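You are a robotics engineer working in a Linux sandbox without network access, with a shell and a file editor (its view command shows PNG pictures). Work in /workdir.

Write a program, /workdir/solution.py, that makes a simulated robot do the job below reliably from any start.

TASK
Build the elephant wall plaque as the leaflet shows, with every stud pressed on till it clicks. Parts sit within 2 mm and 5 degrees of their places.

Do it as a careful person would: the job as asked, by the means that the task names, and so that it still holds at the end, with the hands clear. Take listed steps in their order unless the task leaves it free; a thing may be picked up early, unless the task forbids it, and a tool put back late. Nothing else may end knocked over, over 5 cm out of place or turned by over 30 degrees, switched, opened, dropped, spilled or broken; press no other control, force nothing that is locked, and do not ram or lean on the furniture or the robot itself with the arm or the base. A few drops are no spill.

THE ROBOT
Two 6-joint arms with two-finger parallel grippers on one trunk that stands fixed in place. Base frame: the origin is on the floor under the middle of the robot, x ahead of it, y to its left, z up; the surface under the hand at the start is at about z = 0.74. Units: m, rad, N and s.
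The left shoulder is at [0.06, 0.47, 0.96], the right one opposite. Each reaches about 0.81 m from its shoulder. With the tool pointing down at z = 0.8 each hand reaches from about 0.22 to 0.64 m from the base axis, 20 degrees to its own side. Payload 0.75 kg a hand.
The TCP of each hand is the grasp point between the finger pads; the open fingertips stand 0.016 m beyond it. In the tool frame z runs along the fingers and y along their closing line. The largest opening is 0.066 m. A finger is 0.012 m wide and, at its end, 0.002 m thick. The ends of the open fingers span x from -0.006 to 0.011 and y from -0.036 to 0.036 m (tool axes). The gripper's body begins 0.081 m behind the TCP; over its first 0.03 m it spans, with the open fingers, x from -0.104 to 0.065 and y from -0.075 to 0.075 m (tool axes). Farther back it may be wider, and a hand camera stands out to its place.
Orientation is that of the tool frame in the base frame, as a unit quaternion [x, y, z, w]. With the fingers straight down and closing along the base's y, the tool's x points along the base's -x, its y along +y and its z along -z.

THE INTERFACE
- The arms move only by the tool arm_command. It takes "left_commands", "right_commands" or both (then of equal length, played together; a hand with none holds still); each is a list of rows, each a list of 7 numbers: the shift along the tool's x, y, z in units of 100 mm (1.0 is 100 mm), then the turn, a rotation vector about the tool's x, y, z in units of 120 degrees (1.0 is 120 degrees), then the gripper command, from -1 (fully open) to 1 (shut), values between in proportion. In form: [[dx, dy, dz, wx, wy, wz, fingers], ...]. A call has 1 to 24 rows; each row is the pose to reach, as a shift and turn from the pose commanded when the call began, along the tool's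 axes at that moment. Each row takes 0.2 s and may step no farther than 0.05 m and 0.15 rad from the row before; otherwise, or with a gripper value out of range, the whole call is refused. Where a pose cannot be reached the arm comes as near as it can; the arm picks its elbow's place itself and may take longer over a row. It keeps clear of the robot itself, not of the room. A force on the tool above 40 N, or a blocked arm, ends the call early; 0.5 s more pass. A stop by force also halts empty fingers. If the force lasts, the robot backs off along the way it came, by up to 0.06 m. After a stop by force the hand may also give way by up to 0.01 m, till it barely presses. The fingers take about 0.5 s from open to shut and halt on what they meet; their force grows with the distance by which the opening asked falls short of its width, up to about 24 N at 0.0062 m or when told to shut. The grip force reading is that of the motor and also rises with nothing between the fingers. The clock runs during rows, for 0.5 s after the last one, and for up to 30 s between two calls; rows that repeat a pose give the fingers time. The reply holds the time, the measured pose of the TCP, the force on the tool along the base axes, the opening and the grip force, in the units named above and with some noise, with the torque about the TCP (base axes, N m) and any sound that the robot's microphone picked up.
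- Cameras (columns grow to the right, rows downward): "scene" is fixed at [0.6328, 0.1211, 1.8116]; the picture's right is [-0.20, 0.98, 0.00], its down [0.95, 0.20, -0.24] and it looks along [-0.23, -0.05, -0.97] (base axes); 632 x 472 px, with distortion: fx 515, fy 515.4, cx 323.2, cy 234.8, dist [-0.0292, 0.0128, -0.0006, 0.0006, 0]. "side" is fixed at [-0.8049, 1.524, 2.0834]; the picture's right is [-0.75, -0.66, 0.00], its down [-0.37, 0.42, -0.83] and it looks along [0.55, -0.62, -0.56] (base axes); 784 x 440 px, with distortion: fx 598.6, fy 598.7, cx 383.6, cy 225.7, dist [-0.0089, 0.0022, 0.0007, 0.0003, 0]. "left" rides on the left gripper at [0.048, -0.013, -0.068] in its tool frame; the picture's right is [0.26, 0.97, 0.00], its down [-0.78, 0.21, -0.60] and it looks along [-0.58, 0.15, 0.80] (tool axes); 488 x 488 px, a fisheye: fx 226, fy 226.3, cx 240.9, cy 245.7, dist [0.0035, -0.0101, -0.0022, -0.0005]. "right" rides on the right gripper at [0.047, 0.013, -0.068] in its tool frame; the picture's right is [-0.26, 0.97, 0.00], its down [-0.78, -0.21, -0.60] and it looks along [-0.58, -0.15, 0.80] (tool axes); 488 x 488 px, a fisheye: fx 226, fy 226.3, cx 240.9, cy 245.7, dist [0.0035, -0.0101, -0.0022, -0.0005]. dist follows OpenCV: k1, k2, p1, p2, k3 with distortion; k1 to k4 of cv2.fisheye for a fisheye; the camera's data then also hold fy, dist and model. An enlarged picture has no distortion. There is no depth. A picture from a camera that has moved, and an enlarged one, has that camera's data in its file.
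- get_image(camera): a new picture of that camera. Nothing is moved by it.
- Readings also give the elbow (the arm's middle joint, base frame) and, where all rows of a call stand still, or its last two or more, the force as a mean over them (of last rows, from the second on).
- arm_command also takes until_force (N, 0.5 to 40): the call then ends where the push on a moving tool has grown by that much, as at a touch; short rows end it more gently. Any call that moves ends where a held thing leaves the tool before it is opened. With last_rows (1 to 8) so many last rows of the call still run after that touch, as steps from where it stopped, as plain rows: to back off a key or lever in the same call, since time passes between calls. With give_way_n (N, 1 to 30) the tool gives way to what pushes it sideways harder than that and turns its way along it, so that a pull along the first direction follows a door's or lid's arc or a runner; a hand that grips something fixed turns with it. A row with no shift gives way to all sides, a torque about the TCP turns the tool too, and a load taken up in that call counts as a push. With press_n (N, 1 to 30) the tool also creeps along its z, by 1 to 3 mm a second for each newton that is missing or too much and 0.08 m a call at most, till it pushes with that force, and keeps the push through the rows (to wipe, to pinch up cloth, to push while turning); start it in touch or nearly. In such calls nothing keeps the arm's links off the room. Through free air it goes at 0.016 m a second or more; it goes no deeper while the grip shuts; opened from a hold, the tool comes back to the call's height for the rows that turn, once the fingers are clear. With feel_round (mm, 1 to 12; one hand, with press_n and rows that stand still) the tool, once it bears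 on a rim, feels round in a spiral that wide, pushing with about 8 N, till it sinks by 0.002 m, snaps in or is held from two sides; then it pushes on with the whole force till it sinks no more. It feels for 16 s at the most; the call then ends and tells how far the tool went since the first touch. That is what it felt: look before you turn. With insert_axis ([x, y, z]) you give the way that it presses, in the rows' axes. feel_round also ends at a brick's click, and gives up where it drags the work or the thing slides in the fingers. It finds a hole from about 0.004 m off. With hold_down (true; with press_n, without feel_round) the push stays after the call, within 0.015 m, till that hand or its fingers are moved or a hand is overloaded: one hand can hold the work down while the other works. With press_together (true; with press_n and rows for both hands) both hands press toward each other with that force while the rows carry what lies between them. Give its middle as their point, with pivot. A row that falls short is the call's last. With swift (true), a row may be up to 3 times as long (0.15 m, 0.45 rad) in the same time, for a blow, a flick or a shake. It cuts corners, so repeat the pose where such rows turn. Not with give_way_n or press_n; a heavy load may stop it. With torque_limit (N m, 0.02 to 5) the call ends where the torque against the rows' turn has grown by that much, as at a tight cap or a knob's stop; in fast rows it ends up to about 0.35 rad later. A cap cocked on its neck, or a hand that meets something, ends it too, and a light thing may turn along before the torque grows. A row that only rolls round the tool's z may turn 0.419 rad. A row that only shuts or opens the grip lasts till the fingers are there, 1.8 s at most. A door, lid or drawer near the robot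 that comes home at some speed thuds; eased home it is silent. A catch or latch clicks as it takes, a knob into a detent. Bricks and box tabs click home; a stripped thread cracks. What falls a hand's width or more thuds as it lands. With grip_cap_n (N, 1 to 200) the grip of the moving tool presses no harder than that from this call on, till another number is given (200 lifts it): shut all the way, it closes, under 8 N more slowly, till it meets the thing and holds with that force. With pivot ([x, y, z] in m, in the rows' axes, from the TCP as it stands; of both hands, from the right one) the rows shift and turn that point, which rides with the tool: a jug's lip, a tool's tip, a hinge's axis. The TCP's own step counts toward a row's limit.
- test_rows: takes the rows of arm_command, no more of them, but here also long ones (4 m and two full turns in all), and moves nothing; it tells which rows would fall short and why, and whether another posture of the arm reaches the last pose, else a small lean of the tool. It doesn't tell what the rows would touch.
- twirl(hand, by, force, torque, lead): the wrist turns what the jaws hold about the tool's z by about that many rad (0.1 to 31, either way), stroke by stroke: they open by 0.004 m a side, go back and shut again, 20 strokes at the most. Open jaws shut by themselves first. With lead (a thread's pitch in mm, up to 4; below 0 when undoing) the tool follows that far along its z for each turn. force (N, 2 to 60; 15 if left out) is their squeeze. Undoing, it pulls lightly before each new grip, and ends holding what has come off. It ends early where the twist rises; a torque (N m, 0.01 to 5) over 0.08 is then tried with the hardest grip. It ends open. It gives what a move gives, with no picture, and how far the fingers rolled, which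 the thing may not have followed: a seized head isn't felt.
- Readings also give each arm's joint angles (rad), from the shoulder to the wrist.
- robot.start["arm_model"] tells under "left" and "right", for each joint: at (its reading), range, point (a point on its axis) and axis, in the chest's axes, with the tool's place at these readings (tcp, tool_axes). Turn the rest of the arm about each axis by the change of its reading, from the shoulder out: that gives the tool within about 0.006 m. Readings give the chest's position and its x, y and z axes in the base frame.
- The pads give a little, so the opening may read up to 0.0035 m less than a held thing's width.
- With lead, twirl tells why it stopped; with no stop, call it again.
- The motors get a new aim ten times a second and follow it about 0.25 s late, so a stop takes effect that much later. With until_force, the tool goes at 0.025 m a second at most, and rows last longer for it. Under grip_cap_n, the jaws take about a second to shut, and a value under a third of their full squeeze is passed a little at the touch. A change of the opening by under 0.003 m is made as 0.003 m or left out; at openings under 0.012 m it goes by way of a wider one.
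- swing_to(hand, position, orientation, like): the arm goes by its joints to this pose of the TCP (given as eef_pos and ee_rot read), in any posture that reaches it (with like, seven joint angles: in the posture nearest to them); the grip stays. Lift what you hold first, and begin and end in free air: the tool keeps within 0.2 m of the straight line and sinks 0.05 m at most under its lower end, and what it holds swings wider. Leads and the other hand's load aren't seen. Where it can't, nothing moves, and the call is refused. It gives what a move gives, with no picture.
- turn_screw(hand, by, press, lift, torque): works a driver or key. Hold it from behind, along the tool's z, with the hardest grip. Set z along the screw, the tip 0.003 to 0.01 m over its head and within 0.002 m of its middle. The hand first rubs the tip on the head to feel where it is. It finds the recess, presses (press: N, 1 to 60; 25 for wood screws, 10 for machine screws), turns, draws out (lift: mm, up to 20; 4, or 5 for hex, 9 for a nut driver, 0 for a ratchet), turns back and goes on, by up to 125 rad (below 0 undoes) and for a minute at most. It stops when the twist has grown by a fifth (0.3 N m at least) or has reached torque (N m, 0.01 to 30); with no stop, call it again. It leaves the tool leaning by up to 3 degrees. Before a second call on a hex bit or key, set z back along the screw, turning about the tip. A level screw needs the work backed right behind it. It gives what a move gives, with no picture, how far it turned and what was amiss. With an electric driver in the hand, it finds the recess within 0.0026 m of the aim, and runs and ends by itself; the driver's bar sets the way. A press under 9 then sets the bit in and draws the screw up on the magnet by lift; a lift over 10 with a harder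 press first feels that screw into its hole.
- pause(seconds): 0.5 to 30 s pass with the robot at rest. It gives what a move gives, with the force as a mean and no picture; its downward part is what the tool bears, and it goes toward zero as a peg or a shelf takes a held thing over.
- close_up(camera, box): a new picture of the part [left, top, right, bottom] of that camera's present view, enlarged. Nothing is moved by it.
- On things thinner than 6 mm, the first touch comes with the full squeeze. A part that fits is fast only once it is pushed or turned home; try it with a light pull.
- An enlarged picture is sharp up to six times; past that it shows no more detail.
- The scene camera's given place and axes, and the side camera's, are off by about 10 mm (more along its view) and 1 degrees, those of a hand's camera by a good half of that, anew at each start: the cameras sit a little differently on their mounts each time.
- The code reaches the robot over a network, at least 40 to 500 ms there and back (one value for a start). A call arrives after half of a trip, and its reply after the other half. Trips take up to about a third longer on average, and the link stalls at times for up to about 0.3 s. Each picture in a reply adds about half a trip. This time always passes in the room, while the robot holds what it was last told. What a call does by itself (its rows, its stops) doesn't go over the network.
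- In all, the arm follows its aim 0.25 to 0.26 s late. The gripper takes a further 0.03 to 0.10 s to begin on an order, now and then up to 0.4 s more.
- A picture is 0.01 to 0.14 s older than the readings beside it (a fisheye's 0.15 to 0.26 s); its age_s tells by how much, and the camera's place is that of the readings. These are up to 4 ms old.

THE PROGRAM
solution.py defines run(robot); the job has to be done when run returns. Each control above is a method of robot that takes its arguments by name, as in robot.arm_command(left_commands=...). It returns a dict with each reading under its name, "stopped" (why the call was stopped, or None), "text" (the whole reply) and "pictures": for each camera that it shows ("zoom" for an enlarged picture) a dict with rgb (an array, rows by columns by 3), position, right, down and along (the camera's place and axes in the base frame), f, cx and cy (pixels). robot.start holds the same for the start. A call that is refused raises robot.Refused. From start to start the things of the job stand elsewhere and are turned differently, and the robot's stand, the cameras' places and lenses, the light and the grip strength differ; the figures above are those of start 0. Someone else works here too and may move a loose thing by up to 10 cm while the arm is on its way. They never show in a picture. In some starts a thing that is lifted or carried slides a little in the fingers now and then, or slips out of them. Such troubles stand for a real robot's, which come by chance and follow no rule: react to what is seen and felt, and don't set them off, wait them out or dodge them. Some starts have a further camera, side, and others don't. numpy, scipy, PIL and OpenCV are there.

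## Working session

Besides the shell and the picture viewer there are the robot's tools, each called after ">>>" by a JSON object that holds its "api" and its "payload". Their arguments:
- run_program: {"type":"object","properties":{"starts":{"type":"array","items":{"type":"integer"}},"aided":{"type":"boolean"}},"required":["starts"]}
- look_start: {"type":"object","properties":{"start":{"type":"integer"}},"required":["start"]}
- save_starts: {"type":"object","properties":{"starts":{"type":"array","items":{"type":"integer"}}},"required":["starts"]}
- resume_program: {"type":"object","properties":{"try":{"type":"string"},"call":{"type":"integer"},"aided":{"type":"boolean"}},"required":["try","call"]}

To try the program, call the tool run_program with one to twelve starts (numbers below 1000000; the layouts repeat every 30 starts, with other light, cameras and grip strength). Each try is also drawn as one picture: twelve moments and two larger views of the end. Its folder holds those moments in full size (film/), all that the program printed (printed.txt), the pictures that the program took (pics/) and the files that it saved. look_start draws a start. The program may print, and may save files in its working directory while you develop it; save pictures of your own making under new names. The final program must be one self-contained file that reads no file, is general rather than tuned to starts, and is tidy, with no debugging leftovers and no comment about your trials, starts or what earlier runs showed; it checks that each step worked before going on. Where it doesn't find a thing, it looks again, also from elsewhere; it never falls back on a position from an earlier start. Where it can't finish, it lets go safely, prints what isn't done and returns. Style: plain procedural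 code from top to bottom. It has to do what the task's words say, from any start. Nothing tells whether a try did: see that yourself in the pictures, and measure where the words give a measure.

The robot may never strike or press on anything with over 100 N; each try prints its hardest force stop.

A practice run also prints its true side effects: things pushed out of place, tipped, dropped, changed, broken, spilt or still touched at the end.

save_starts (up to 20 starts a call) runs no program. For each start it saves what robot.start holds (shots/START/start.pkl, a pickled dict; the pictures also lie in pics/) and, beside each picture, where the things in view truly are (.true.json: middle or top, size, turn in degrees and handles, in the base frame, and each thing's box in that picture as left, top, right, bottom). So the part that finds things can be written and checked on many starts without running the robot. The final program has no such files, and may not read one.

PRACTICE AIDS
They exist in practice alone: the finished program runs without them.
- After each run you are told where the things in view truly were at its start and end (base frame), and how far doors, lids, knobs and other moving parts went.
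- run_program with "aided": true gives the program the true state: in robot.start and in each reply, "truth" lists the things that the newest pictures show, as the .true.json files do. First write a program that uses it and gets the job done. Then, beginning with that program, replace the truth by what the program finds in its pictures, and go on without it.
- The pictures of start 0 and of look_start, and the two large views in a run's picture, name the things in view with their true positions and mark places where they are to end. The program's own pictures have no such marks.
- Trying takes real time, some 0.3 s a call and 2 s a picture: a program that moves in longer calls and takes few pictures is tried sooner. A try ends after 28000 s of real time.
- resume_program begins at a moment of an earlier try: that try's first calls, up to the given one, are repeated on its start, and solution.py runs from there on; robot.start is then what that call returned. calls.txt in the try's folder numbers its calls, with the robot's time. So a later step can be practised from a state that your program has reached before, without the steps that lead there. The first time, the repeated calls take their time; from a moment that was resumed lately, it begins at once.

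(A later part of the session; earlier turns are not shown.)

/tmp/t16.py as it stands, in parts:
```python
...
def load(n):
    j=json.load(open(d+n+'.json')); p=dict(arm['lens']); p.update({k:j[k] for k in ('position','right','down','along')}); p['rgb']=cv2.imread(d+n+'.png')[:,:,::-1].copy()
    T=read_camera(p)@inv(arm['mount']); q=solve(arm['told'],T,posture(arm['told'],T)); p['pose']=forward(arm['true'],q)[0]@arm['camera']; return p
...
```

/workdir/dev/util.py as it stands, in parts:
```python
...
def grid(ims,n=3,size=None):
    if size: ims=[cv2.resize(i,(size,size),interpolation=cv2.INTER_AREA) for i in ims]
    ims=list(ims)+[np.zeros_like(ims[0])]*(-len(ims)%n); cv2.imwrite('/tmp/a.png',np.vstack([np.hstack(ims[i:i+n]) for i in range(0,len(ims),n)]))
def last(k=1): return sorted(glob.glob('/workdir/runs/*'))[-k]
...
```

```bash
cd /workdir && ls runs/062_start144 runs/062_start144/film; for s in $(seq 144 155); do echo -n "$s: snaps $(grep -ci 'snap' runs/062_start$s/calls.txt) thud $(grep -ci 'thud' runs/062_start$s/calls.txt); "; done; echo; head -5 runs/062_start144/calls.txt | cut -c1-200
```

```text
runs/062_start144:
calls.txt
film
film.png
pics
printed.txt
solution.py

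runs/062_start144/film:
00_0s.png
01_49s.png
02_92s.png
03_165s.png
04_255s.png
05_352s.png
06_537s.png
07_698s.png
08_862s.png
09_1061s.png
10_1245s.png
11_1498s.png
144: snaps 0 thud 0; 145: snaps 0 thud 0; 146: snaps 0 thud 0; 147: snaps 0 thud 0; 148: snaps 0 thud 0; 149: snaps 0 thud 0; 150: snaps 0 thud 0; 151: snaps 0 thud 0; 152: snaps 0 thud 0; 153: snaps 0 thud 0; 154: snaps 0 thud 0; 155: snaps 0 thud 0; 
1 5.3 s arm_command
2 6.9 s arm_command
3 10.9 s arm_command
4 10.9 s get_image
5 13.9 s arm_command
```

View /workdir/runs/062_start153/film.png

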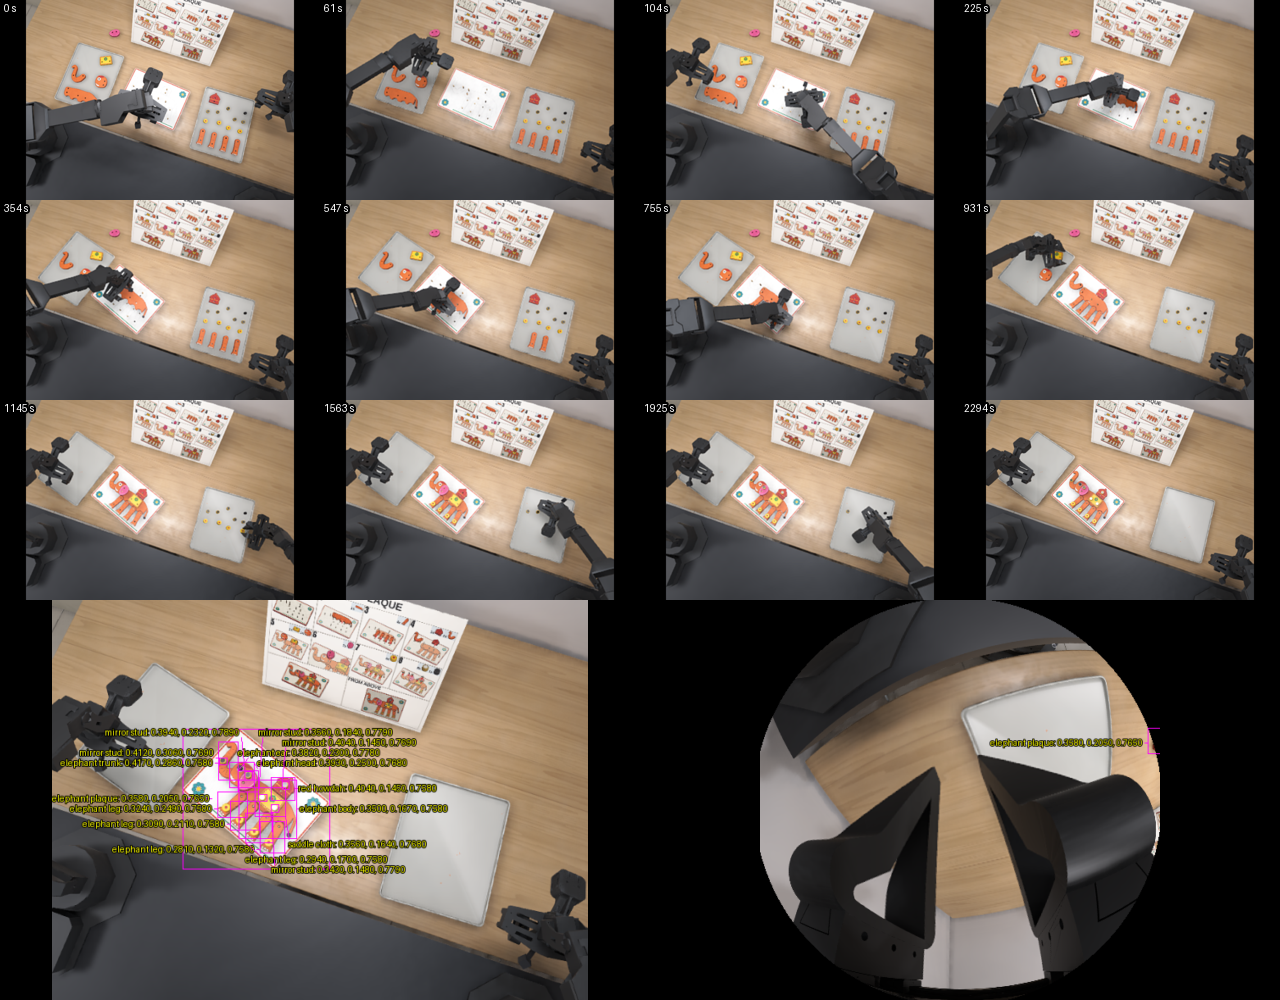

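```bash
cd /workdir && awk '$2>215 && $2<330' runs/062_start153/calls.txt | awk '{printf "%s:%s:%s ", $1,$2,substr($4,1,5)}'; echo; ls runs/062_start153/pics | grep png | sed -n 35,75p | tr '\n' ' '; python - <<'EOF'
import cv2,glob,numpy as np
ims=[]
for s in range(144,156):
    f=sorted(glob.glob(f'/workdir/runs/062_start{s}/film/*.png'))[-1]; im=cv2.imread(f)
    hsv=cv2.cvtColor(im,cv2.COLOR_BGR2HSV); m=((hsv[...,0]<13)&(hsv[...,1]>140)&(hsv[...,2]>150)).astype(np.float32)
    y,x=np.unravel_index(cv2.blur(m,(70,70)).argmax(),m.shape)
    c=cv2.getRectSubPix(im,(170,170),(float(x),float(y))); c=cv2.resize(c,(340,340),interpolation=cv2.INTER_CUBIC); cv2.putText(c,str(s),(4,20),0,.7,(255,0,0),2); ims.append(c)
cv2.imwrite('/tmp/a.png',np.vstack([np.hstack(ims[i:i+4]) for i in (0,4,8)]))
EOF
```

```text
124:215.3:arm_c 125:219.2:arm_c 126:220.3:arm_c 127:221.4:arm_c 128:222.5:arm_c 129:223.7:arm_c 130:224.8:arm_c 131:225.9:arm_c 132:227.0:arm_c 133:228.1:arm_c 134:229.2:arm_c 135:230.4:arm_c 136:231.5:arm_c 137:231.7:get_i 138:232.0:close 139:232.3:close 140:234.1:arm_c 141:237.8:arm_c 142:238.1:get_i 143:244.8:arm_c 144:248.6:arm_c 145:248.8:get_i 146:256.1:arm_c 147:261.1:arm_c 148:261.3:get_i 149:261.7:close 150:262.0:close 151:264.6:arm_c 152:265.8:arm_c 153:266.9:arm_c 154:268.0:arm_c 155:269.1:arm_c 156:270.2:arm_c 157:271.4:arm_c 158:272.7:arm_c 159:274.4:arm_c 160:276.1:arm_c 161:277.2:arm_c 162:280.6:arm_c 163:280.8:get_i 164:283.9:arm_c 165:285.0:arm_c 166:286.1:arm_c 167:287.2:arm_c 168:288.3:arm_c 169:289.4:arm_c 170:290.5:arm_c 171:291.6:arm_c 172:293.1:arm_c 173:294.3:arm_c 174:295.4:arm_c 175:296.5:arm_c 176:297.6:arm_c 177:298.9:arm_c 178:300.0:arm_c 179:301.1:arm_c 180:302.2:arm_c 181:303.4:arm_c 182:304.9:arm_c 183:306.6:arm_c 184:308.2:arm_c 185:310.9:arm_c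 186:311.1:get_i 187:314.8:arm_c 188:315.0:get_i 189:315.4:close 190:315.7:close 191:317.7:arm_c 192:319.2:arm_c 193:320.3:arm_c 194:323.0:arm_c 195:324.3:arm_c 196:324.5:get_i 
063_right.png 066_right.png 069_right.png 073_right.png 075_right.png 078_right.png 080_right.png 084_right.png 089_left.png 093_right.png 094_zoom.png 095_zoom.png 096_zoom.png 097_zoom.png 099_zoom.png 1001_left.png 1002_zoom.png 100_zoom.png 1016_right.png 1017_zoom.png 1019_right.png 1020_zoom.png 102_right.png 1030_right.png 1031_zoom.png 1033_right.png 1034_zoom.png 103_zoom.png 1046_left.png 1047_zoom.png 1049_left.png 1050_zoom.png 1056_left.png 1057_zoom.png 1060_left.png 1061_zoom.png 1063_left.png 1064_zoom.png 1073_left.png 1074_zoom.png 107_left.png 
```

View /tmp/a.png

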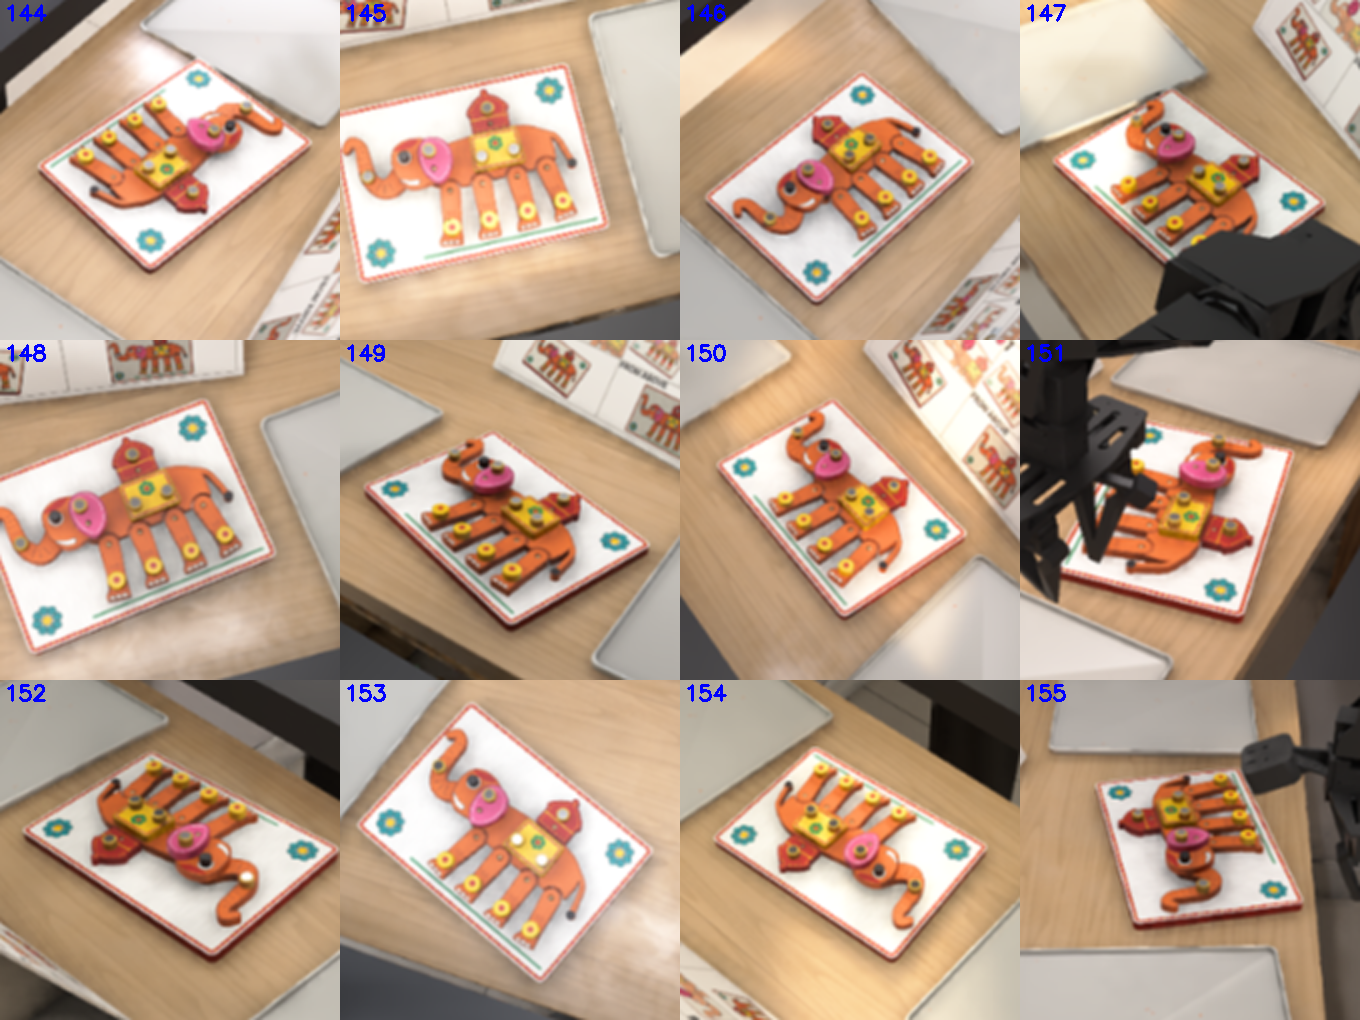

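```bash
cd /workdir && python - <<'EOF'
import cv2,glob,os,numpy as np,json
fs=sorted(glob.glob('runs/062_start153/pics/*.png'),key=lambda f:int(os.path.basename(f).split('_')[0]))
fs=[f for f in fs if 112<=int(os.path.basename(f).split('_')[0])<=192 and 'zoom' not in f or int(os.path.basename(f).split('_')[0]) in (138,139,140)]
ims=[]
for f in fs[:12]:
    im=cv2.resize(cv2.imread(f),(400,400)); cv2.putText(im,os.path.basename(f)[:-4],(4,20),0,.7,(0,255,0),2); ims.append(im)
    j=json.load(open(f[:-4]+'.json')); print(os.path.basename(f), j.get('position'))
ims+=[ims[0]*0]*(12-len(ims))
cv2.imwrite('/tmp/a.png',np.vstack([np.hstack(ims[i:i+4]) for i in (0,4,8)]))
EOF
cat src/s4_move.py
```

```text
121_left.png [0.2706, 0.5043, 0.8551]
126_left.png [0.3837, 0.1376, 0.8898]
130_left.png [0.391, 0.1341, 0.8797]
165_left.png [0.388, 0.1368, 0.8632]
171_left.png [0.3631, 0.2708, 0.8801]
174_left.png [0.4246, 0.1132, 0.9744]
178_left.png [0.3633, 0.4219, 0.8811]


# ---------------------------------------------------------------- moving

ARMS = {}       # for each hand: its chain as told and as calibrated, its camera, its readings and its last command
SHUNNED = {}    # for a kind of thing and a hand: an added cost for each grasp, after a trouble
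WORK = {
    "plaque": None,             # its pose
    "loose": [],                # the things that are yet to be fitted
    "fitted": [],               # kinds and their places on the plaque
    "clicks": 0,                # how many were heard
    "doubt": None,              # a place that needs another look
    "tried": [],                # places where the held thing couldn't be laid down
    "tipped": [],               # poses in which it couldn't be tipped over
    "missed": [],               # things that a close look didn't bear out
    "dropped": set(),           # the kinds that have fallen out of the fingers
    "vacant": [],               # places off the plaque from which things were taken
    "slides": [],               # how far the hands have slid the plaque, each time
}


def set_up(robot):
    for hand in ("left", "right"):
        chain = read_chain(robot.start, hand)
        lens = robot.start["pictures"][hand]
        mount = inv(read_tool(robot.start, hand)) @ read_camera(lens)
        ARMS[hand] = {"hand": hand, "told": chain, "true": chain, "mount": mount, "camera": mount,
                      "lens": lens, "opening": 66, "way": np.zeros(6), "load": None, "thing": None}
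    note(robot.start)
    for arm in ARMS.values():
        arm["aim"] = arm["q"] + sag(arm, arm["q"])[0]
    for model in KIT.values():
        if "marks" in model:
            prepare(model)


def note(reply):
    """Keeps a reply's readings.  The joint angles are coarse, so the tool's pose is blended into them."""
    for hand, arm in ARMS.items():
        q = np.array(reply[hand + "_joint angles"])[JOINTS]
        T, jacobian = forward(arm["told"], q)
        weights = 0.0007 / np.repeat([0.1, 0.0008], 3)
        rows, misses = jacobian * weights[:, None], gap(T, read_tool(reply, hand)) * weights
        arm["q"] = q + np.linalg.solve(rows.T @ rows + np.eye(6), rows.T @ misses)
        arm["width"], arm["push"] = 1000 * reply[hand + "_gripper_width"], reply[hand + "_ft_force"][2]
    WORK["clicks"] += any(sound in str(reply.get("heard", "")) for sound in ("snap", "click"))
    if reply.get("heard"): dbg("HEARD", reply["heard"])  #D


def tool(arm):
    return forward(arm["true"], arm["q"])[0]


def sag(arm, q):
    """How far each joint's command has to lie beyond q for the arm's weight, and how far for its friction."""
    lever = -forward(arm["told"], q)[1][2, 1] / 500
    return (np.array([0, 9.8 - 29.4 * lever, -9, 0, 0, 0]) / 1000,
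            np.array([5.5, 15.2 * lever - 2.8, 7, 2, 2.5, 4.5]) / 1000)


def play(robot, arm, aims):
    """Sends joint commands as rows, split where a step would be too long.  Returns the last reply."""
    path = [arm["aim"]]
    for aim in aims:
        step = gap(forward(arm["told"], path[-1])[0], forward(arm["told"], aim)[0])
        path += list(np.linspace(path[-1], aim, int(max(norm(step[:3]) / 42, norm(step[3:]) / 0.135)) + 2)[1:])
    for first in range(1, len(path), 24):
        base = inv(forward(arm["told"], arm["aim"])[0])
        steps = [untwist(base @ forward(arm["told"], aim)[0]) for aim in path[first:first + 24]]
        rows = [np.r_[v[:3] / 100, v[3:] / np.radians(120), 1 - arm["opening"] / 33] for v in steps]
        reply = robot.arm_command(**{arm["hand"] + "_commands": np.round(rows, 5).tolist()})
        note(reply)
        arm["aim"] = arm["q"] if reply["stopped"] else path[first:first + 24][-1]
        for reason in [reply[key] for key in reply if "out of reach" in key]:
            arm["aim"], reply = arm["q"] + sag(arm, arm["q"])[0], dict(reply, stopped=reason)
        if reply["stopped"]:
            dbg("STOPPED", reply["stopped"])  #D
            break
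    return reply


def move(robot, arm, *goals, rest=3):
    """Takes the tool along straight lines through these poses, and lets it come to rest."""
    path, aims = [arm["q"]], []
    for goal in goals:
        path += line(arm["true"], path[-1], goal)
    for before, q in zip(path, path[1:]):
        arm["way"] = np.clip(arm["way"] + (q - before) / 0.002, -1, 1)
        weight, friction = sag(arm, q)
        aims.append(q + weight + arm["way"] * friction)
    stopped = play(robot, arm, aims + aims[-1:] * rest)["stopped"]
    if "robot's body" in str(stopped):      # close to its stand the robot lets an arm go no further
        play(robot, arm, [solve(arm["told"], flat(x=35) @ forward(arm["told"], arm["aim"])[0], arm["aim"])] * 4)
    if stopped or np.abs(arm["q"] - path[-1]).max() > 0.3:
        raise RuntimeError(f"the {arm['hand']} arm didn't get to its goal ({stopped or 'it went astray'})")
    if rest:
        weight, friction = sag(arm, arm["q"])
        slack = np.clip(arm["aim"] - arm["q"] - weight, -friction - 0.008, friction + 0.008)
        arm["aim"] = arm["q"] + weight + 0.6 * slack + 0.4 * arm["way"] * friction


def nudge(robot, arm, shift):
    """Shifts the command without any turn, which the arm follows most truly."""
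    count = int(norm(shift) / 8) + 1
    start = forward(arm["told"], arm["aim"])[0]
    shift = start[:3, :3] @ forward(arm["true"], arm["aim"])[0][:3, :3].T @ shift
    aims = [solve(arm["told"], flat(*shift * (k + 1) / count) @ start, arm["aim"]) for k in range(count)]
    return play(robot, arm, aims + aims[-1:])


def ease(robot, arm):
    """Takes the push off whatever the tool bears on."""
    play(robot, arm, [arm["q"] + sag(arm, arm["q"])[0]] * 2)


def grip(robot, arm, opening):
    arm["opening"] = np.clip(opening, 0, 66)
    return play(robot, arm, [arm["aim"]] * 3)


def sink(robot, arm, goal, point, gates, room, force=7, skid=np.inf):
    """Lowers the tool to goal, or till the push reads force (N) or makes it skid.  Returns the height that is left.

    It steers a point that rides with the tool.  A gate is a height at which something could be met;
    there the point has to be in line to within room."""
    waits = []
    for _ in range(48):
        T, jacobian = forward(arm["true"], arm["q"])
        miss = carry(goal, point) - carry(T, point)
        height, miss = -miss[2], miss * [1, 1, 0]
        TRACE.append("%.1f/%.1f/%.0f" % (height, norm(miss), arm["push"]))  #D
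        if height < 0.7 or arm["push"] > force + max(0, stretch(arm["true"], T) - 520) / 25:
            break
        if arm["push"] > 5.5 and norm(miss) > skid and height < max(gates):
            break
        if gates and height < max(gates) - 2:
            miss = miss * max(0, 1 - 0.4 / (norm(miss) + 1e-9))
        gate = max([gate for gate in gates if gate < height + 1], default=None)
        if gate is None:
            drop = min(height + 0.3, np.clip(stretch(arm["true"], T) / 70, 3.5, 7) if arm["push"] < 5 else 3)
        elif height > gate + 5:
            drop = min(height - gate - 3.5, 7)
        elif norm(miss) > room and waits.count(gate) < 9:
            drop, waits = 0.4 * (height > gate + 1.6), waits + [gate]
        else:
            drop = min(max(height - gate, 0) + 3, height + 0.3)
        across = jacobian[:3, 0] / norm(jacobian[:3, 0])
        shift = np.clip(0.45 * miss, -3, 3) - [0, 0, drop]
        if abs(miss @ across) > 0.25:
            way = np.sign(miss @ across)
            shift += (way - arm["way"][0]) * 0.0039 * jacobian[:3, 0]
            arm["way"][0] = way
        if nudge(robot, arm, shift)["stopped"]:
            raise RuntimeError(f"the {arm['hand']} arm was stopped on its way down")
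    dbg("sink s%.0f" % stretch(arm["true"], tool(arm)), " ".join(TRACE)); TRACE.clear()  #D
    return height


def bearing_on(arm, point, forces):
    """How far beyond its place each soft joint has to be commanded for these forces at a point of the tool."""
    T, jacobian = forward(arm["true"], arm["q"])
    return np.asarray(forces) @ (jacobian[:3] + np.cross(jacobian[3:].T, T[:3, :3] @ point).T) / STIFFNESS


def wriggle(robot, arm, point):
    """Bears lightly on a point of the tool and leans to all sides, so that a hole slips over its pin's bevel."""
    slack = arm["q"] + sag(arm, arm["q"])[0]
    leans = np.vstack([circle((0, 0), 1.6, 14), np.zeros((2, 2))])
    before = carry(tool(arm), point)  #D
    play(robot, arm, list(slack + bearing_on(arm, point, lifted(leans, -10))))
    dbg("wriggle", carry(tool(arm), point) - before, arm["push"])  #D


def press(robot, arm, point, force, depth):
    """Pushes a point of the tool straight down, harder each time, till a click, this force (N) or this depth."""
    clicks, start, slack, sunk = WORK["clicks"], tool(arm), arm["aim"] - arm["q"], 0
    for push in np.arange(4, force + 8, 4):
        aim = solve(arm["true"], raised(start, -sunk), arm["q"]) + slack + bearing_on(arm, point, (0, 0, -push))
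        reply = play(robot, arm, [aim] * 2)
        sunk = carry(start, point)[2] - carry(tool(arm), point)[2]
        TRACE.append("%.1f(%.1f,%.1f)%.0fN" % (sunk, *(carry(tool(arm), point) - carry(start, point))[:2], arm["push"]))  #D
        if reply["stopped"] or WORK["clicks"] > clicks or arm["push"] > force or sunk > depth:
            break
    dbg("press", " ".join(TRACE)); TRACE.clear()  #D
    ease(robot, arm)


def drag(robot, arm, shift):
    """Moves the tool level in small steps, with whatever it bears on.  Stops if it jams."""
    goal = flat(*shift, -0.3) @ tool(arm)
    for _ in range(24):
        miss = gap(tool(arm), goal)[:3]
        TRACE.append("%s%.0f" % (miss.round(), arm["push"]))  #D
        done = miss[:2] @ shift < 2 * norm(shift) or arm["push"] > 21
        if done or nudge(robot, arm, np.clip(0.7 * miss, -4, 4))["stopped"]:
            break
    dbg("drag", " ".join(TRACE)); TRACE.clear()  #D


def travel(robot, arm, goal, rest=3):
    """Goes up, across and down to goal.  A wide turn is made over the near half of the table."""
    start, stops = tool(arm), []
    wide = norm(gap(start, goal)[3:]) > 0.5
    for T in (start, goal):
        T = raised(T, max(0, WORK["plaque"][2, 3] + 62 - carry(T, TIP)[2]))
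        stops.append([T, flat(x=(np.clip(T[0, 3], 285, WORK["plaque"][0, 3] - 20) - T[0, 3]) * wide) @ T])
    way = [start] + stops[0] + stops[1][::-1] + [goal]
    move(robot, arm, *[T for before, T in zip(way, way[1:]) if T is goal or norm(gap(before, T)) > 2], rest=rest)


def flipped(arm):
    return arm["q"][4] < 0 or abs(arm["q"][3]) > 2 or tool(arm)[2, 2] > -0.4


def park(robot, arm):
    """Takes a hand up and back to its own side, out of the other's way.  A wrist that has flipped is swung back."""
    home = leaning(arm["told"]["points"][1] * [1, 0.9, 0] + [240, 0, 950])
    if flipped(arm):
        nudge(robot, arm, np.array([0, 0, 100]))
        note(robot.swing_to(hand=arm["hand"], position=(home[:3, 3] / 1000).tolist(), orientation=[0, 1, 0, 0],
                            like=np.insert(posture(arm["told"], home), 2, 0).tolist()))
        arm["aim"] = posture(arm["told"], home)
    elif norm(gap(tool(arm), home)[:3]) > 30:
        if WORK["plaque"] is None:
            move(robot, arm, home, rest=0)
        else:
            travel(robot, arm, home, rest=0)


def take_turn(robot, arm):
    for other in ARMS.values():
        if other is not arm:
            park(robot, other)
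```

View /tmp/a.png

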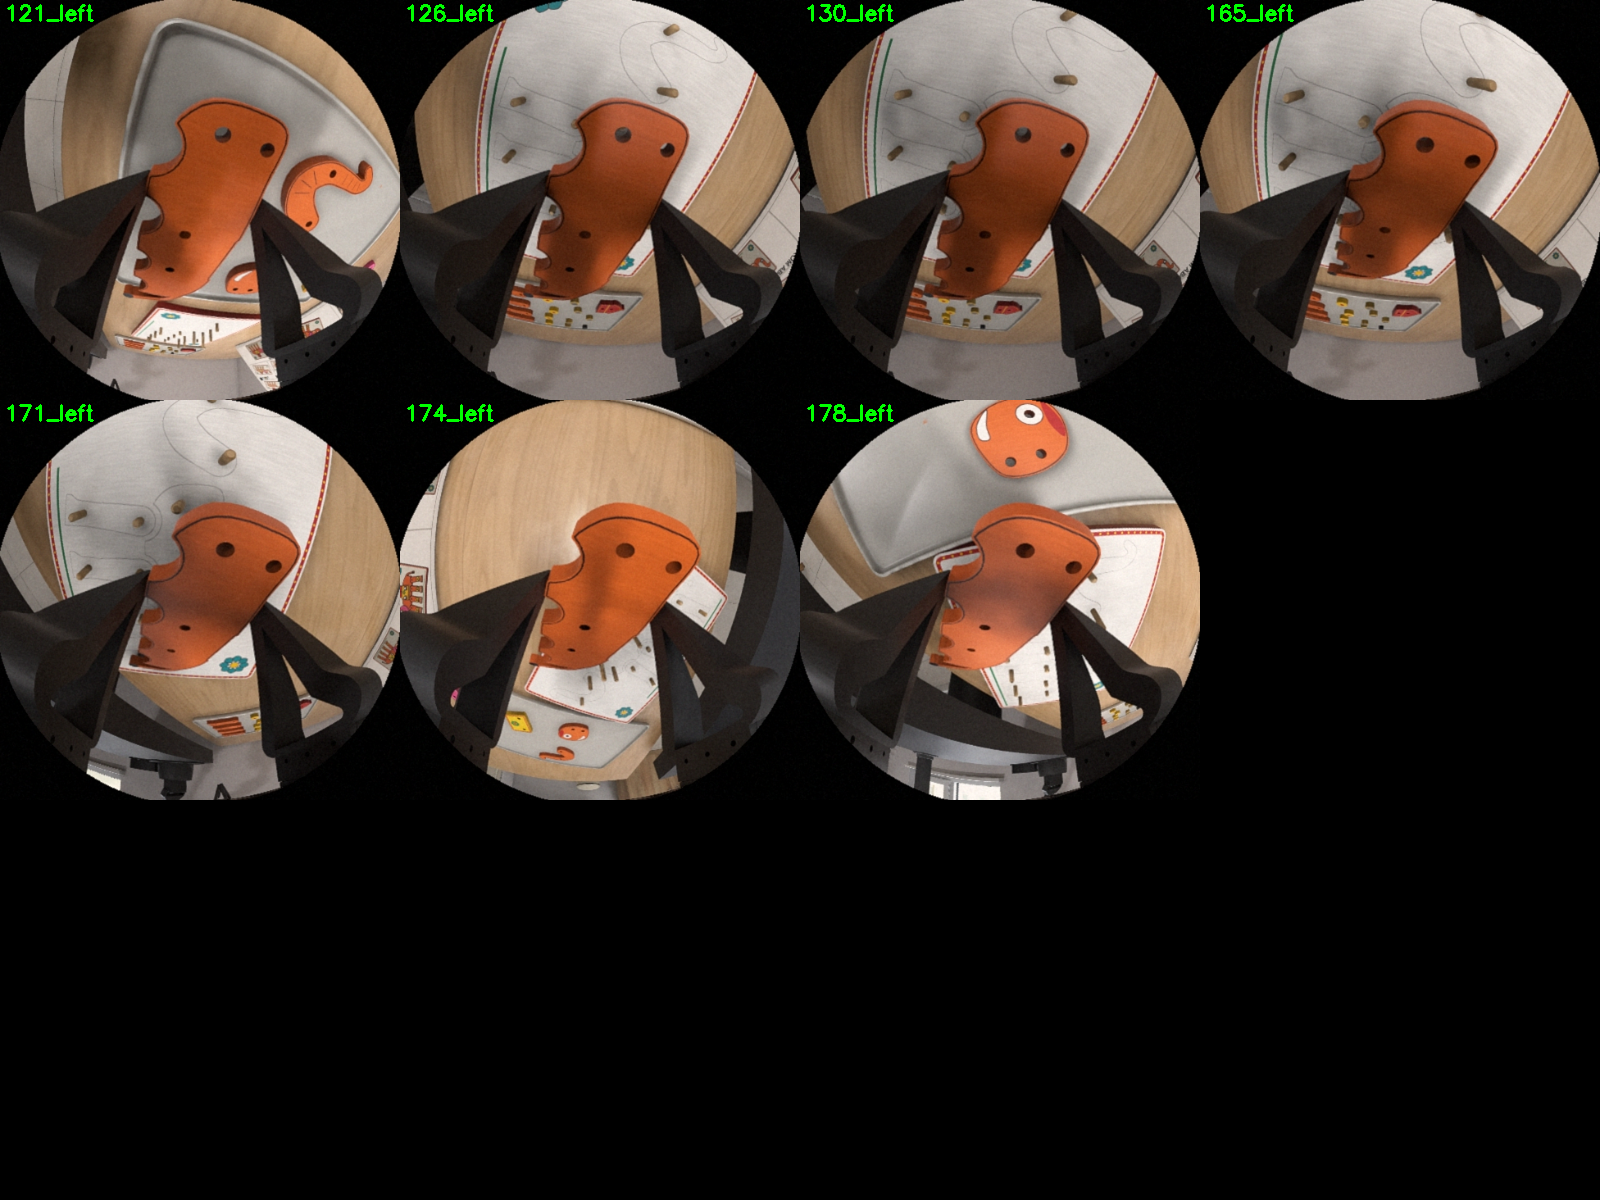

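```bash
cd /workdir && grep -n '^def ' src/s5_look.py src/s2_vision.py | tr '\n' ' '; sed -n '/^def shoot/,/^def watch_plaque/p' src/s5_look.py; sed -n '/^def measure/,/^def [a-z_]*(/p' src/s5_look.py; sed -n '/^def refine/,/^def [a-z_]*(/p' src/s2_vision.py; grep -n 'PINS = ' -A14 src/s1_models.py
```

```text
src/s5_look.py:20:def shoot(robot, arm): src/s5_look.py:28:def zoom(robot, arm, points): src/s5_look.py:40:def overhead(picture, centre, radius, step): src/s5_look.py:48:def summits(scores, least, count): src/s5_look.py:54:def seek_plaque(picture, height): src/s5_look.py:71:def find_plaque(robot): src/s5_look.py:87:def fit_arm(arm, views, tips): src/s5_look.py:110:def seek_shifted(picture): src/s5_look.py:119:def view_plaque(arm, picture, first=False): src/s5_look.py:129:def view_tips(arm, pictures): src/s5_look.py:141:def calibrate(robot, arm): src/s5_look.py:178:def shift_plaque(T): src/s5_look.py:184:def watch_plaque(picture, spread=4.0): src/s5_look.py:203:def stencil(model, yaw, step): src/s5_look.py:216:def rested(picture, kind, point): src/s5_look.py:225:def hints(picture, kind, centre, radius): src/s5_look.py:241:def by_leaflet(T): src/s5_look.py:247:def credit(kind, T): src/s5_look.py:253:def seek(picture, kinds, centre, radius): src/s5_look.py:268:def inner_edge(model): src/s5_look.py:272:def edge_stencils(model, yaw, half): src/s5_look.py:282:def edge_hints(picture, kind, centre, radius): src/s5_look.py:306:def seek_dropped(robot, arm, picture, kind, centre, radius): src/s5_look.py:323:def rim_near(picture, thing): src/s5_look.py:338:def outline_of(thing): src/s5_look.py:342:def covers(thing, point, margin=0): src/s5_look.py:346:def fitted(): src/s5_look.py:350:def bears(thing, top): src/s5_look.py:355:def piled(one, other): src/s5_look.py:362:def distinct(things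): src/s5_look.py:373:def search(robot, arm, kinds, centre, radius): src/s5_look.py:398:def known(kind): src/s5_look.py:403:def needed(kind): src/s5_look.py:408:def lacking(kind): src/s5_look.py:412:def survey(robot, arm, strips, x=420): src/s5_look.py:425:def fit_closely(model, zooms, T, spread, rough): src/s5_look.py:448:def measure(robot, arm, picture, kind, T, spread): src/s2_vision.py:10:def project(picture, points): src/s2_vision.py:29:def within(picture, pixels, margin=2): src/s2_vision.py:37:def sample(image, pixels): src/s2_vision.py:41:def blurred(picture, blur): src/s2_vision.py:47:def prepare(model): src/s2_vision.py:84:def match(model, picture, T, blur, reach): src/s2_vision.py:109:def likeness(picture, colour): src/s2_vision.py:122:def likeness_at(picture, colour, points): src/s2_vision.py:126:def match_outline(model, picture, T, blur, reach): src/s2_vision.py:146:def match_rings(model, picture, T, blur, reach): src/s2_vision.py:163:def pixel_sizes(picture, T, sites, normals): src/s2_vision.py:171:def slopes(T, sites, normals): src/s2_vision.py:179:def peaks(found, nearness): src/s2_vision.py:191:def refine(model, pictures, T, stages, prior=None, matcher=match): src/s2_vision.py:221:def most(fits): def shoot(robot, arm):
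    """A picture from a hand's camera, with the joint angles and the camera's true pose."""
    picture = robot.get_image(camera=arm["hand"])["pictures"][arm["hand"]]
    picture["q"] = arm["q"] = solve(arm["told"], read_camera(picture) @ inv(arm["mount"]), arm["q"])
    picture["pose"] = tool(arm) @ arm["camera"]
    return picture


def zoom(robot, arm, points):
    """An enlarged picture of these points from a hand's camera."""
    pixels = project(arm["lens"], carry(inv(tool(arm) @ arm["camera"]), points))
    middle = np.clip((pixels.min(0) + pixels.max(0)) / 2, 60, 428)
    half = np.clip(np.ptp(pixels, axis=0).max() / 2 + 10, 42, min(120, middle.min(), 487 - middle.max()))
    picture = robot.close_up(camera=arm["hand"], box=np.r_[middle - half, middle + half].astype(int).tolist())
    picture = picture["pictures"]["zoom"]
    told = forward(arm["told"], arm["q"])[0] @ arm["mount"]
    picture["pose"] = tool(arm) @ arm["camera"] @ inv(told) @ read_camera(picture)
    return picture


def overhead(picture, centre, radius, step):
    """A square of level ground round centre: its points, their pixels and which of them the picture shows."""
    span = np.arange(-radius, radius + step, step)
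    points = lifted(np.stack(np.meshgrid(span, span), -1)) + centre
    pixels = project(picture, carry(inv(picture["pose"]), points))
    return points, pixels, within(picture, pixels)


def summits(scores, least, count):
    """The rows and columns of the highest local maxima."""
    found = np.argwhere((scores >= cv2.dilate(scores, np.ones((13, 13)))) & (scores > least))
    return [tuple(at) for at in sorted(found, key=lambda at: -scores[tuple(at)])[:count]]


def seek_plaque(picture, height):
    """The plaque's pose as told by a teal flower and the red border, or None."""
    points, pixels, shown = overhead(picture, (420, 0, height), 500, 2.0)
    teal, red = (sample(likeness(picture, colour), pixels) * shown for colour in (TEAL, RED))
    teal, red = cv2.blur(teal, (13, 13)), cv2.blur(red, (9, 9)) - cv2.blur(red, (21, 21))
    border, fits = lifted(np.vstack([KIT["plaque"]["dots"][0], (-118, -74)])), []
    for at in summits(teal, 0.08, 6):
        poses = [flat(*points[at], yaw) @ flat(-118, -74) for yaw in np.radians(np.arange(0, 360, 1.5))]
        spots = np.array([carry(T, border) - points[0, 0] for T in poses])[..., :2] / 2
        scores = np.clip(sample(red, spots[:, :-1]), 0, 0.05).mean(1) + 0.1 * sample(teal, spots[:, -1:])[:, 0]
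        for k, _ in summits(scores[:, None], 0, 3):
            fits.append(refine(KIT["plaque"], picture, poses[k], ANY_MARKS, (poses[k], ROUGHLY)))
    best = max(fits, key=lambda fit: fit["count"], default=None)
    dbg("seek plaque", sorted(f["count"] for f in fits)[::-1][:6])  #D
    return flat(*best["T"][:3, 3], yaw_of(best["T"])) if best and best["count"] > 400 else None


def find_plaque(robot):
    """Looks for the plaque with the hands parked, and then from several places above the table."""
    for arm in ARMS.values():
        park(robot, arm)
    height = 753 if WORK["plaque"] is None else WORK["plaque"][2, 3]
    for hand, place, yaw in (("left", (380, 180, 960), -1.4), ("right", (360, -60, 960), 1.4),
                             ("left", (340, 60, 980), 0), ("left", (400, 320, 960), -1.4),
                             ("right", (380, -240, 960), 1.4)):
        take_turn(robot, ARMS[hand])
        move(robot, ARMS[hand], raised(tool(ARMS[hand]), max(0, 900 - tool(ARMS[hand])[2, 3])), leaning(place, yaw))
        found = seek_plaque(shoot(robot, ARMS[hand]), height)
        if found is not None:
            return found
    raise RuntimeError("the plaque isn't to be seen")


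def fit_arm(arm, views, tips):
    """Fits the joints' offsets, the camera's mount and the stand's place to views of the plaque and fingertips."""
    def corrected(x):
        stand = WORK["plaque"] @ twist(x[12:]) @ inv(WORK["plaque"])
        told = arm["told"]
        return dict(told, at=told["at"] - x[:6], points=carry(stand, told["points"]), tool=stand @ told["tool"],
                    axes=told["axes"] @ stand[:3, :3].T), arm["mount"] @ twist(x[6:12])

    def misses(x):
        chain, camera = corrected(x)
        found = [weight @ untwist(inv(forward(chain, q)[0] @ camera @ T) @ WORK["plaque"]) for q, T, weight in views]
        if tips is not None:
            found.append((carry(camera, tips) - TIP)[1:] / 0.1)
        return np.concatenate(found + [x / spread])

    spread = np.r_[[0.05] * 6, [6] * 3, [0.012] * 3, 20, 20, 12, 0.008, 0.008, 0.08]
    result = least_squares(misses, np.zeros(18), x_scale=spread, loss="soft_l1")
    arm["true"], arm["camera"] = corrected(result.x)
    arm["offset"] = norm(result.x[12:14])
    arm["x"] = result.x  #D
    return np.abs(result.fun[:6 * len(views)]).reshape(-1, 6).max(1)


def seek_shifted(picture):
    """The plaque's best fit within 100 mm of where it was.  Its long lines alone would fit at many places."""
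    plaque, spots = KIT["plaque"], np.vstack([circle((0, 0), 20 * ring, 6 * ring) for ring in range(1, 6)])
    starts = [WORK["plaque"] @ flat(*spot) for spot in spots]
    fits = [refine(plaque, picture, T, [(6, 10)] + ANY_MARKS[:2], (T, ROUGHLY)) for T in starts]
    fits.sort(key=lambda fit: -fit["count"])
    return most(refine(plaque, picture, fit["T"], ANY_MARKS, (fit["T"], ROUGHLY)) for fit in fits[:5])


def view_plaque(arm, picture, first=False):
    """How well the plaque fits, and a view for fit_arm: joint angles, the plaque from the camera and its weight."""
    picture["pose"] = forward(arm["true"], picture["q"])[0] @ arm["camera"]
    fit = refine(KIT["plaque"], picture, WORK["plaque"], ANY_MARKS)
    if first and fit["share"] < 0.65:
        fit = refine(KIT["plaque"], picture, most([fit, seek_shifted(picture)])["T"], ANY_MARKS)
    weight = inv(np.linalg.cholesky(4 * fit["cov"] + np.diag(np.repeat([0.3, 0.001], 3) ** 2)))
    return fit["share"] * (fit["count"] > 250), (picture["q"], inv(picture["pose"]) @ fit["T"], weight)


def view_tips(arm, pictures):
    """Where the point between the open fingertips lies in the camera's frame."""
    sites = np.array([[x, side * (arm["width"] / 2 + 0.14), 0] for side in (1, -1) for x in np.linspace(-2, 5, 12)])
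    model = {"colour": BLACK, "rims": sites[None], "outward": -np.sign(sites) * [0, 1, 0]}
    T, spread, found = pose(DOWN @ np.diag([-1, -1, 1]), TIP), (0.01, 3, 3, 1e-4, 1e-4, 1e-4), []
    for picture in pictures:
        fit = refine(model, dict(picture, pose=arm["camera"]), T, OUTLINE, (T, spread), match_outline)
        if fit["share"] > 0.8:
            found.append(carry(inv(arm["camera"]), fit["T"][:3, 3]))
    return np.median(found, axis=0) if len(found) > 2 else None


def calibrate(robot, arm):
    """Looks at the plaque from a round of poses and learns where the hand truly is."""
    for attempt in range(3):
        arm["true"], arm["camera"] = arm["told"], arm["mount"]
        if attempt:
            WORK["plaque"] = find_plaque(robot)
        take_turn(robot, arm)
        middle, side = WORK["plaque"][:3, 3], np.sign(arm["told"]["points"][1, 1])
        bearing = np.arctan2(*(middle - arm["told"]["points"][1])[1::-1])
        pictures, views, enough = [], [], 0.5 - 0.1 * attempt
        for out, across, height, roll, lean in ROUND:
            place = middle + carry(flat(yaw=bearing), (out, side * across, height))
            goal = drawn_in(arm["true"], leaning(place, bearing + side * np.radians(roll), np.radians(lean)), 570)
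            travel(robot, arm, flat(x=min(0, middle[0] + 10 - goal[0, 3])) @ goal)
            pictures.append(shoot(robot, arm))
            share, view = view_plaque(arm, pictures[-1], not views)
            if share > enough:
                views.append(view)
                fit_arm(arm, views, None)
        seen = [view_plaque(arm, picture) for picture in pictures]
        WORK["plaque"] = WORK["plaque"] @ flat(yaw=np.pi)
        turned = [view_plaque(arm, picture) for picture in pictures]
        dbg("flip", len(views), np.array([[share for share, _ in one] for one in (seen, turned)]).round(2).tolist())  #D
        if sum(share for share, _ in turned) > sum(share for share, _ in seen):
            seen = turned
        else:
            WORK["plaque"] = WORK["plaque"] @ flat(yaw=np.pi)
        views = [view for share, view in seen if share > enough]
        if len(views) > 3:
            views = [view for view, miss in zip(views, fit_arm(arm, views, None)) if miss < 3]
        if len(views) >= 6 - attempt and arm["offset"] < 40 * (attempt + 1):
            fit_arm(arm, views, view_tips(arm, pictures))
            dbg("calibrate", arm["hand"], len(views), np.degrees(arm["x"][:6]).round(1), arm["x"][6:9].round(1), arm["x"][12:15].round(1))  #D
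            return
    raise RuntimeError(f"the {arm['hand']} hand's camera can't make out the plaque")


def shift_plaque(T):
    """Takes the plaque to have slid over the table to T, or to T turned by half a turn."""
    change = inv(WORK["plaque"]) @ T
    WORK["plaque"] = WORK["plaque"] @ flat(*change[:2, 3], 0, np.arctan(np.tan(yaw_of(change))))


def watch_plaque(picture, spread=4.0):
def measure(robot, arm, picture, kind, T, spread):
    """Fits a thing near the pose T in a picture and then in enlargements.  Returns its pose, or None."""
    model = KIT[kind]
    prior = (T, np.r_[spread[:5], 1e-4] if "radius" in model else spread)
    fit = refine(model, picture, T, OUTLINE, prior, match_outline)
    rims = carry(fit["T"] if fit["share"] > 0.4 else T, model["rims"].reshape(-1, 3))
    pixels = project(picture, carry(inv(picture["pose"]), rims))
    aside = norm(pixels - 243, axis=1)
    rims, pixels = (points[aside < max(165, aside.min() + 50)] for points in (rims, pixels))
    along = pixels[:, np.ptp(pixels, axis=0).argmax()]
    halves = along > (along.min() + along.max()) / 2
    zooms = [zoom(robot, arm, points) for points in ([rims[halves], rims[~halves]] if np.ptp(along) > 200 else [rims])]
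    fit = most(refine(model, zooms, start, [(6, 8), (3, 6), (2, 4)], prior, match_outline) for start in (T, fit["T"]))
    dbg("measure", kind, "outline", fit["count"], "%.2f" % fit["share"], deg(inv(T) @ fit["T"]))  #D
    zooms[-1]["asked"] = (kind, T, spread, fit["T"], len(zooms))  #D
    fit = fit_closely(model, zooms, T, np.array(spread), fit["T"])
    DBG[-1] += " lines %d %.2f %s" % (fit["count"], fit["share"], deg(inv(T) @ fit["T"]))  #D
    for z in zooms: z["fit"] = (kind, dict(fit, good=fit.get("good", []) if len(zooms) == 1 else []))  #D
    sure = fit["share"] > (0.35 if "marks" in model else 0.55) and fit["count"] > 0.25 * len(model["sites"])
    return fit["T"] if sure else None
def refine(model, pictures, T, stages, prior=None, matcher=match):
    """Fits a model's pose to a picture, or to a list of them.  A stage is (blur, reach).

    prior is (pose, the spread of each part of a twist from it).  The result has the pose T, the number
    and share of the sites that agree with it, and its covariance."""
    pictures = pictures if isinstance(pictures, list) else [pictures]
    fit = {"T": T, "count": 0, "share": 0.0, "cov": np.eye(6) * 1e4}
    for blur, reach in stages:
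        found = [matcher(model, picture, inv(picture["pose"]) @ T, blur, reach) for picture in pictures]
        found = [f for f in found if f]
        if not found:
            return dict(fit, count=0, share=0.0)
        offset, score = np.hstack([peaks(f, 0.15 / reach) for f in found])
        unit = np.concatenate([np.maximum(f["size"] * np.hypot(blur, 1), 0.12) for f in found])
        rows, offset = np.vstack([f["slopes"] for f in found]) / unit[:, None], offset / unit
        trust = np.clip((score - 0.55) / 0.35, 0, 1)
        stiff = 1 / np.square(prior[1] if prior else (50, 50, 50, 0.3, 0.3, 0.3))
        home = untwist(inv(T) @ prior[0]) if prior else np.zeros(6)
        change = np.zeros(6)
        for scale in np.geomspace(0.4 * reach, 0.35, 8):
            weight = trust / (1 + ((offset - rows @ change) / scale) ** 2 / 2) ** 2
            normal = rows.T @ (rows * weight[:, None]) + np.diag(stiff)
            change = np.linalg.solve(normal, rows.T @ (weight * offset) + stiff * home)
        T = T @ twist(change)
        good = (np.abs(offset - rows @ change) < 0.8) & (score > 0.7)
        fit = {"T": T, "count": int(good.sum()), "share": good.mean(), "cov": inv(normal)}
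        fit["good"] = np.concatenate([f["use"] for f in found])[good]  #D
    return fit


def most(fits):
253:PINS = {
254-    "trunk": (-114, 14, 16.6), "eye": (-68, 26, 26.8), "upper neck": (-38, 24, 37), "lower neck": (-37, 4, 29.4),
255-    "front back": (20, 6, 26.8), "rear back": (58, 6, 26.8), "roof": (39, 64, 16.6), "seat": (39, 47, 9),
256-    "hip 1": (-24, -22, 9), "hip 2": (14, -22, 9), "hip 3": (56, -22, 9), "hip 4": (92, -20, 9),
257-    "foot 1": (-30.88, -65.46, 16.6), "foot 2": (12.46, -65.97, 16.6),
258-    "foot 3": (57.54, -65.97, 16.6), "foot 4": (99.64, -63.33, 16.6),
259-}
260-LAYER = 10.1
261-
262-# The leaflet's steps in their order: the kind of thing, the layers below it and the pins for its holes.
263-STEPS = (
264-    [("body", 0, ["upper neck", "lower neck", "front back", "rear back"])]
265-    + [("leg", 0, [f"hip {k}", f"foot {k}"]) for k in (1, 2, 3, 4)]
266-    + [("howdah", 0, ["roof", "seat"]), ("trunk", 0, ["trunk", "eye"])]
267-    + [("cloth", 1, ["front back", "rear back"]), ("head", 1, ["eye", "upper neck", "lower neck"])]
```

```bash
cd /workdir && sed -n '/^def watch_plaque/,/^def stencil/p' src/s5_look.py | head -20; sed -n '/^def fit_closely/,/^def measure/p' src/s5_look.py; sed -n '/^def outline_of/,/^def covers/p' src/s5_look.py; grep -n '"rims"' src/s1_models.py; grep -h 'Trying' runs/0{39,42,45,56,62}*/printed.txt 2>/dev/null | sed 's/(stopped.*left the tool.*/(left tool)/' | sed -E 's/(yellow|mirror|black) stud/stud/' | sort | uniq -c | sort -rn | head -30; ls runs
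```

```text
def watch_plaque(picture, spread=4.0):
    """Measures the plaque anew, within about spread of where it was.  Says whether enough of it is seen there."""
    old = WORK["plaque"]
    prior = (old, np.array([1, 1, 0.4, 0.001, 0.001, 0.008]) * spread)
    fit = most(refine(KIT["plaque"], picture, old, stages, prior) for stages in (FINE_MARKS, ANY_MARKS))
    dbg("plaque", fit["count"], "%.2f" % fit["share"], deg(inv(old) @ fit["T"]), "sd", np.sqrt(np.diag(fit["cov"]))[:3])  #D
    picture["fit"] = ("plaque", fit)  #D
    if spread > 2 and fit["share"] < 0.65:
        other = seek_shifted(picture)
        dbg("shifted", other["count"], "%.2f" % other["share"], deg(inv(old) @ other["T"]))  #D
        if other["count"] > 1.3 * fit["count"]:
            if other["count"] > 200 and other["share"] > 0.45:
                shift_plaque(other["T"])
            return False
    if fit["count"] > 120:
        WORK["plaque"] = fit["T"]
    return fit["count"] > 120


def stencil(model, yaw, step):
def fit_closely(model, zooms, T, spread, rough):
    """Fits a thing's marks or rings.  A poor fit is tried from other starts, and at last with the thing askew."""
    marked = "marks" in model
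    matcher, stages = (match, CLOSE_MARKS) if marked else (match_rings, RINGS)
    turns = np.array([1, 1, 1, 1, 1, 1e-3 if "radius" in model else 1])
    starts = [(rough, stages)]
    if "radius" not in model:
        starts += [(T, stages[1:]), (T, [(4, 8), (3, 6)] + stages)]
    fit = most(refine(model, zooms, *start, (T, turns * spread), matcher) for start in starts)
    for spot in np.vstack([circle((0, 0), radius, 6 * radius) for radius in ([2] if marked else [1, 2, 3, 4])]):
        if fit["share"] < 0.78:
            fit = most([fit, refine(model, zooms, T @ flat(*spot), stages, (T, turns * spread), matcher)])
    askew, prior, foot = fit, (T, turns * ASKEW), flat(z=-model["thick"])
    stages = [(8, 12), (6, 8), (3, 8)][:2 + marked] + stages
    for scatter in np.random.default_rng(0).normal(size=(16 if marked else 100, 6)):
        if askew["share"] < 0.7 or (askew is not fit and askew["share"] < 0.8):
            start = T @ foot @ twist(scatter * prior[1] * np.repeat([0.3, 1], 3)) @ inv(foot)
            if marked:
                start = refine(model, zooms, start, [(8, 10), (5, 8), (3, 6)], prior, match_outline)["T"]
            askew = most([askew, refine(model, zooms, start, stages, prior, matcher)])
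    return askew if askew["count"] > 1.25 * fit["count"] and askew["share"] > 0.62 else fit


def measure(robot, arm, picture, kind, T, spread):
def outline_of(thing):
    return carry(thing["T"], lifted(KIT[thing["kind"]]["edge"]))


def covers(thing, point, margin=0):
143:            "edge": edge, "thick": THICK, "rims": np.array([lifted(edge), lifted(edge, -THICK)]),
152:    return {"colour": WOOD, "edge": edge, "thick": THICK, "holes": holes, "rims": rims, "outward": lifted(outward),
162:    return {"colour": model["colour"], "edge": edge, "thick": height, "holes": np.zeros((1, 2)), "rims": rims,
176:    return {"colour": colour, "edge": round_ * radius, "thick": thick, "rims": rims, "outward": outward,
201:    return {"colour": model["colour"], "edge": edge, "thick": 2 * radius, "holes": np.zeros((1, 2)), "rims": rims,
     14 Trying again: no stud is to be seen.
      7 Trying again: the ear isn't where it was.
      6 Trying again: no hand can bring the ear to its place.
      5 Trying again: a tray's rim is in the way beside the stud.
      4 Trying again: the stud sits too badly in the fingers.
      4 Trying again: the left arm didn't get to its goal (left tool)
      3 Trying again: the head isn't where it was.
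      2 Trying again: the stud isn't where it was.
      2 Trying again: the leg sits too badly in the fingers.
      2 Trying again: the body isn't where it was.
      2 Trying again: a tray's rim is in the way beside the ear.
      1 Trying again: the trunk isn't where it was.
      1 Trying again: the right arm didn't get to its goal (left tool)
      1 Trying again: the leg isn't where it was.
      1 Trying again: the leg has slipped.
      1 Trying again: the fingers don't get down beside the trunk.
      1 Trying again: the fingers don't get down beside the stud.
      1 Trying again: the fingers don't get down beside the ear.
      1 Trying again: the cloth isn't where it was.
      1 Trying again: the body has slipped.
056_start133
056_start136
059_start136
061_start3
061_start44
062_start144
062_start145
062_start146
062_start147
062_start148
062_start149
062_start150
062_start151
062_start152
062_start153
062_start154
062_start155
```

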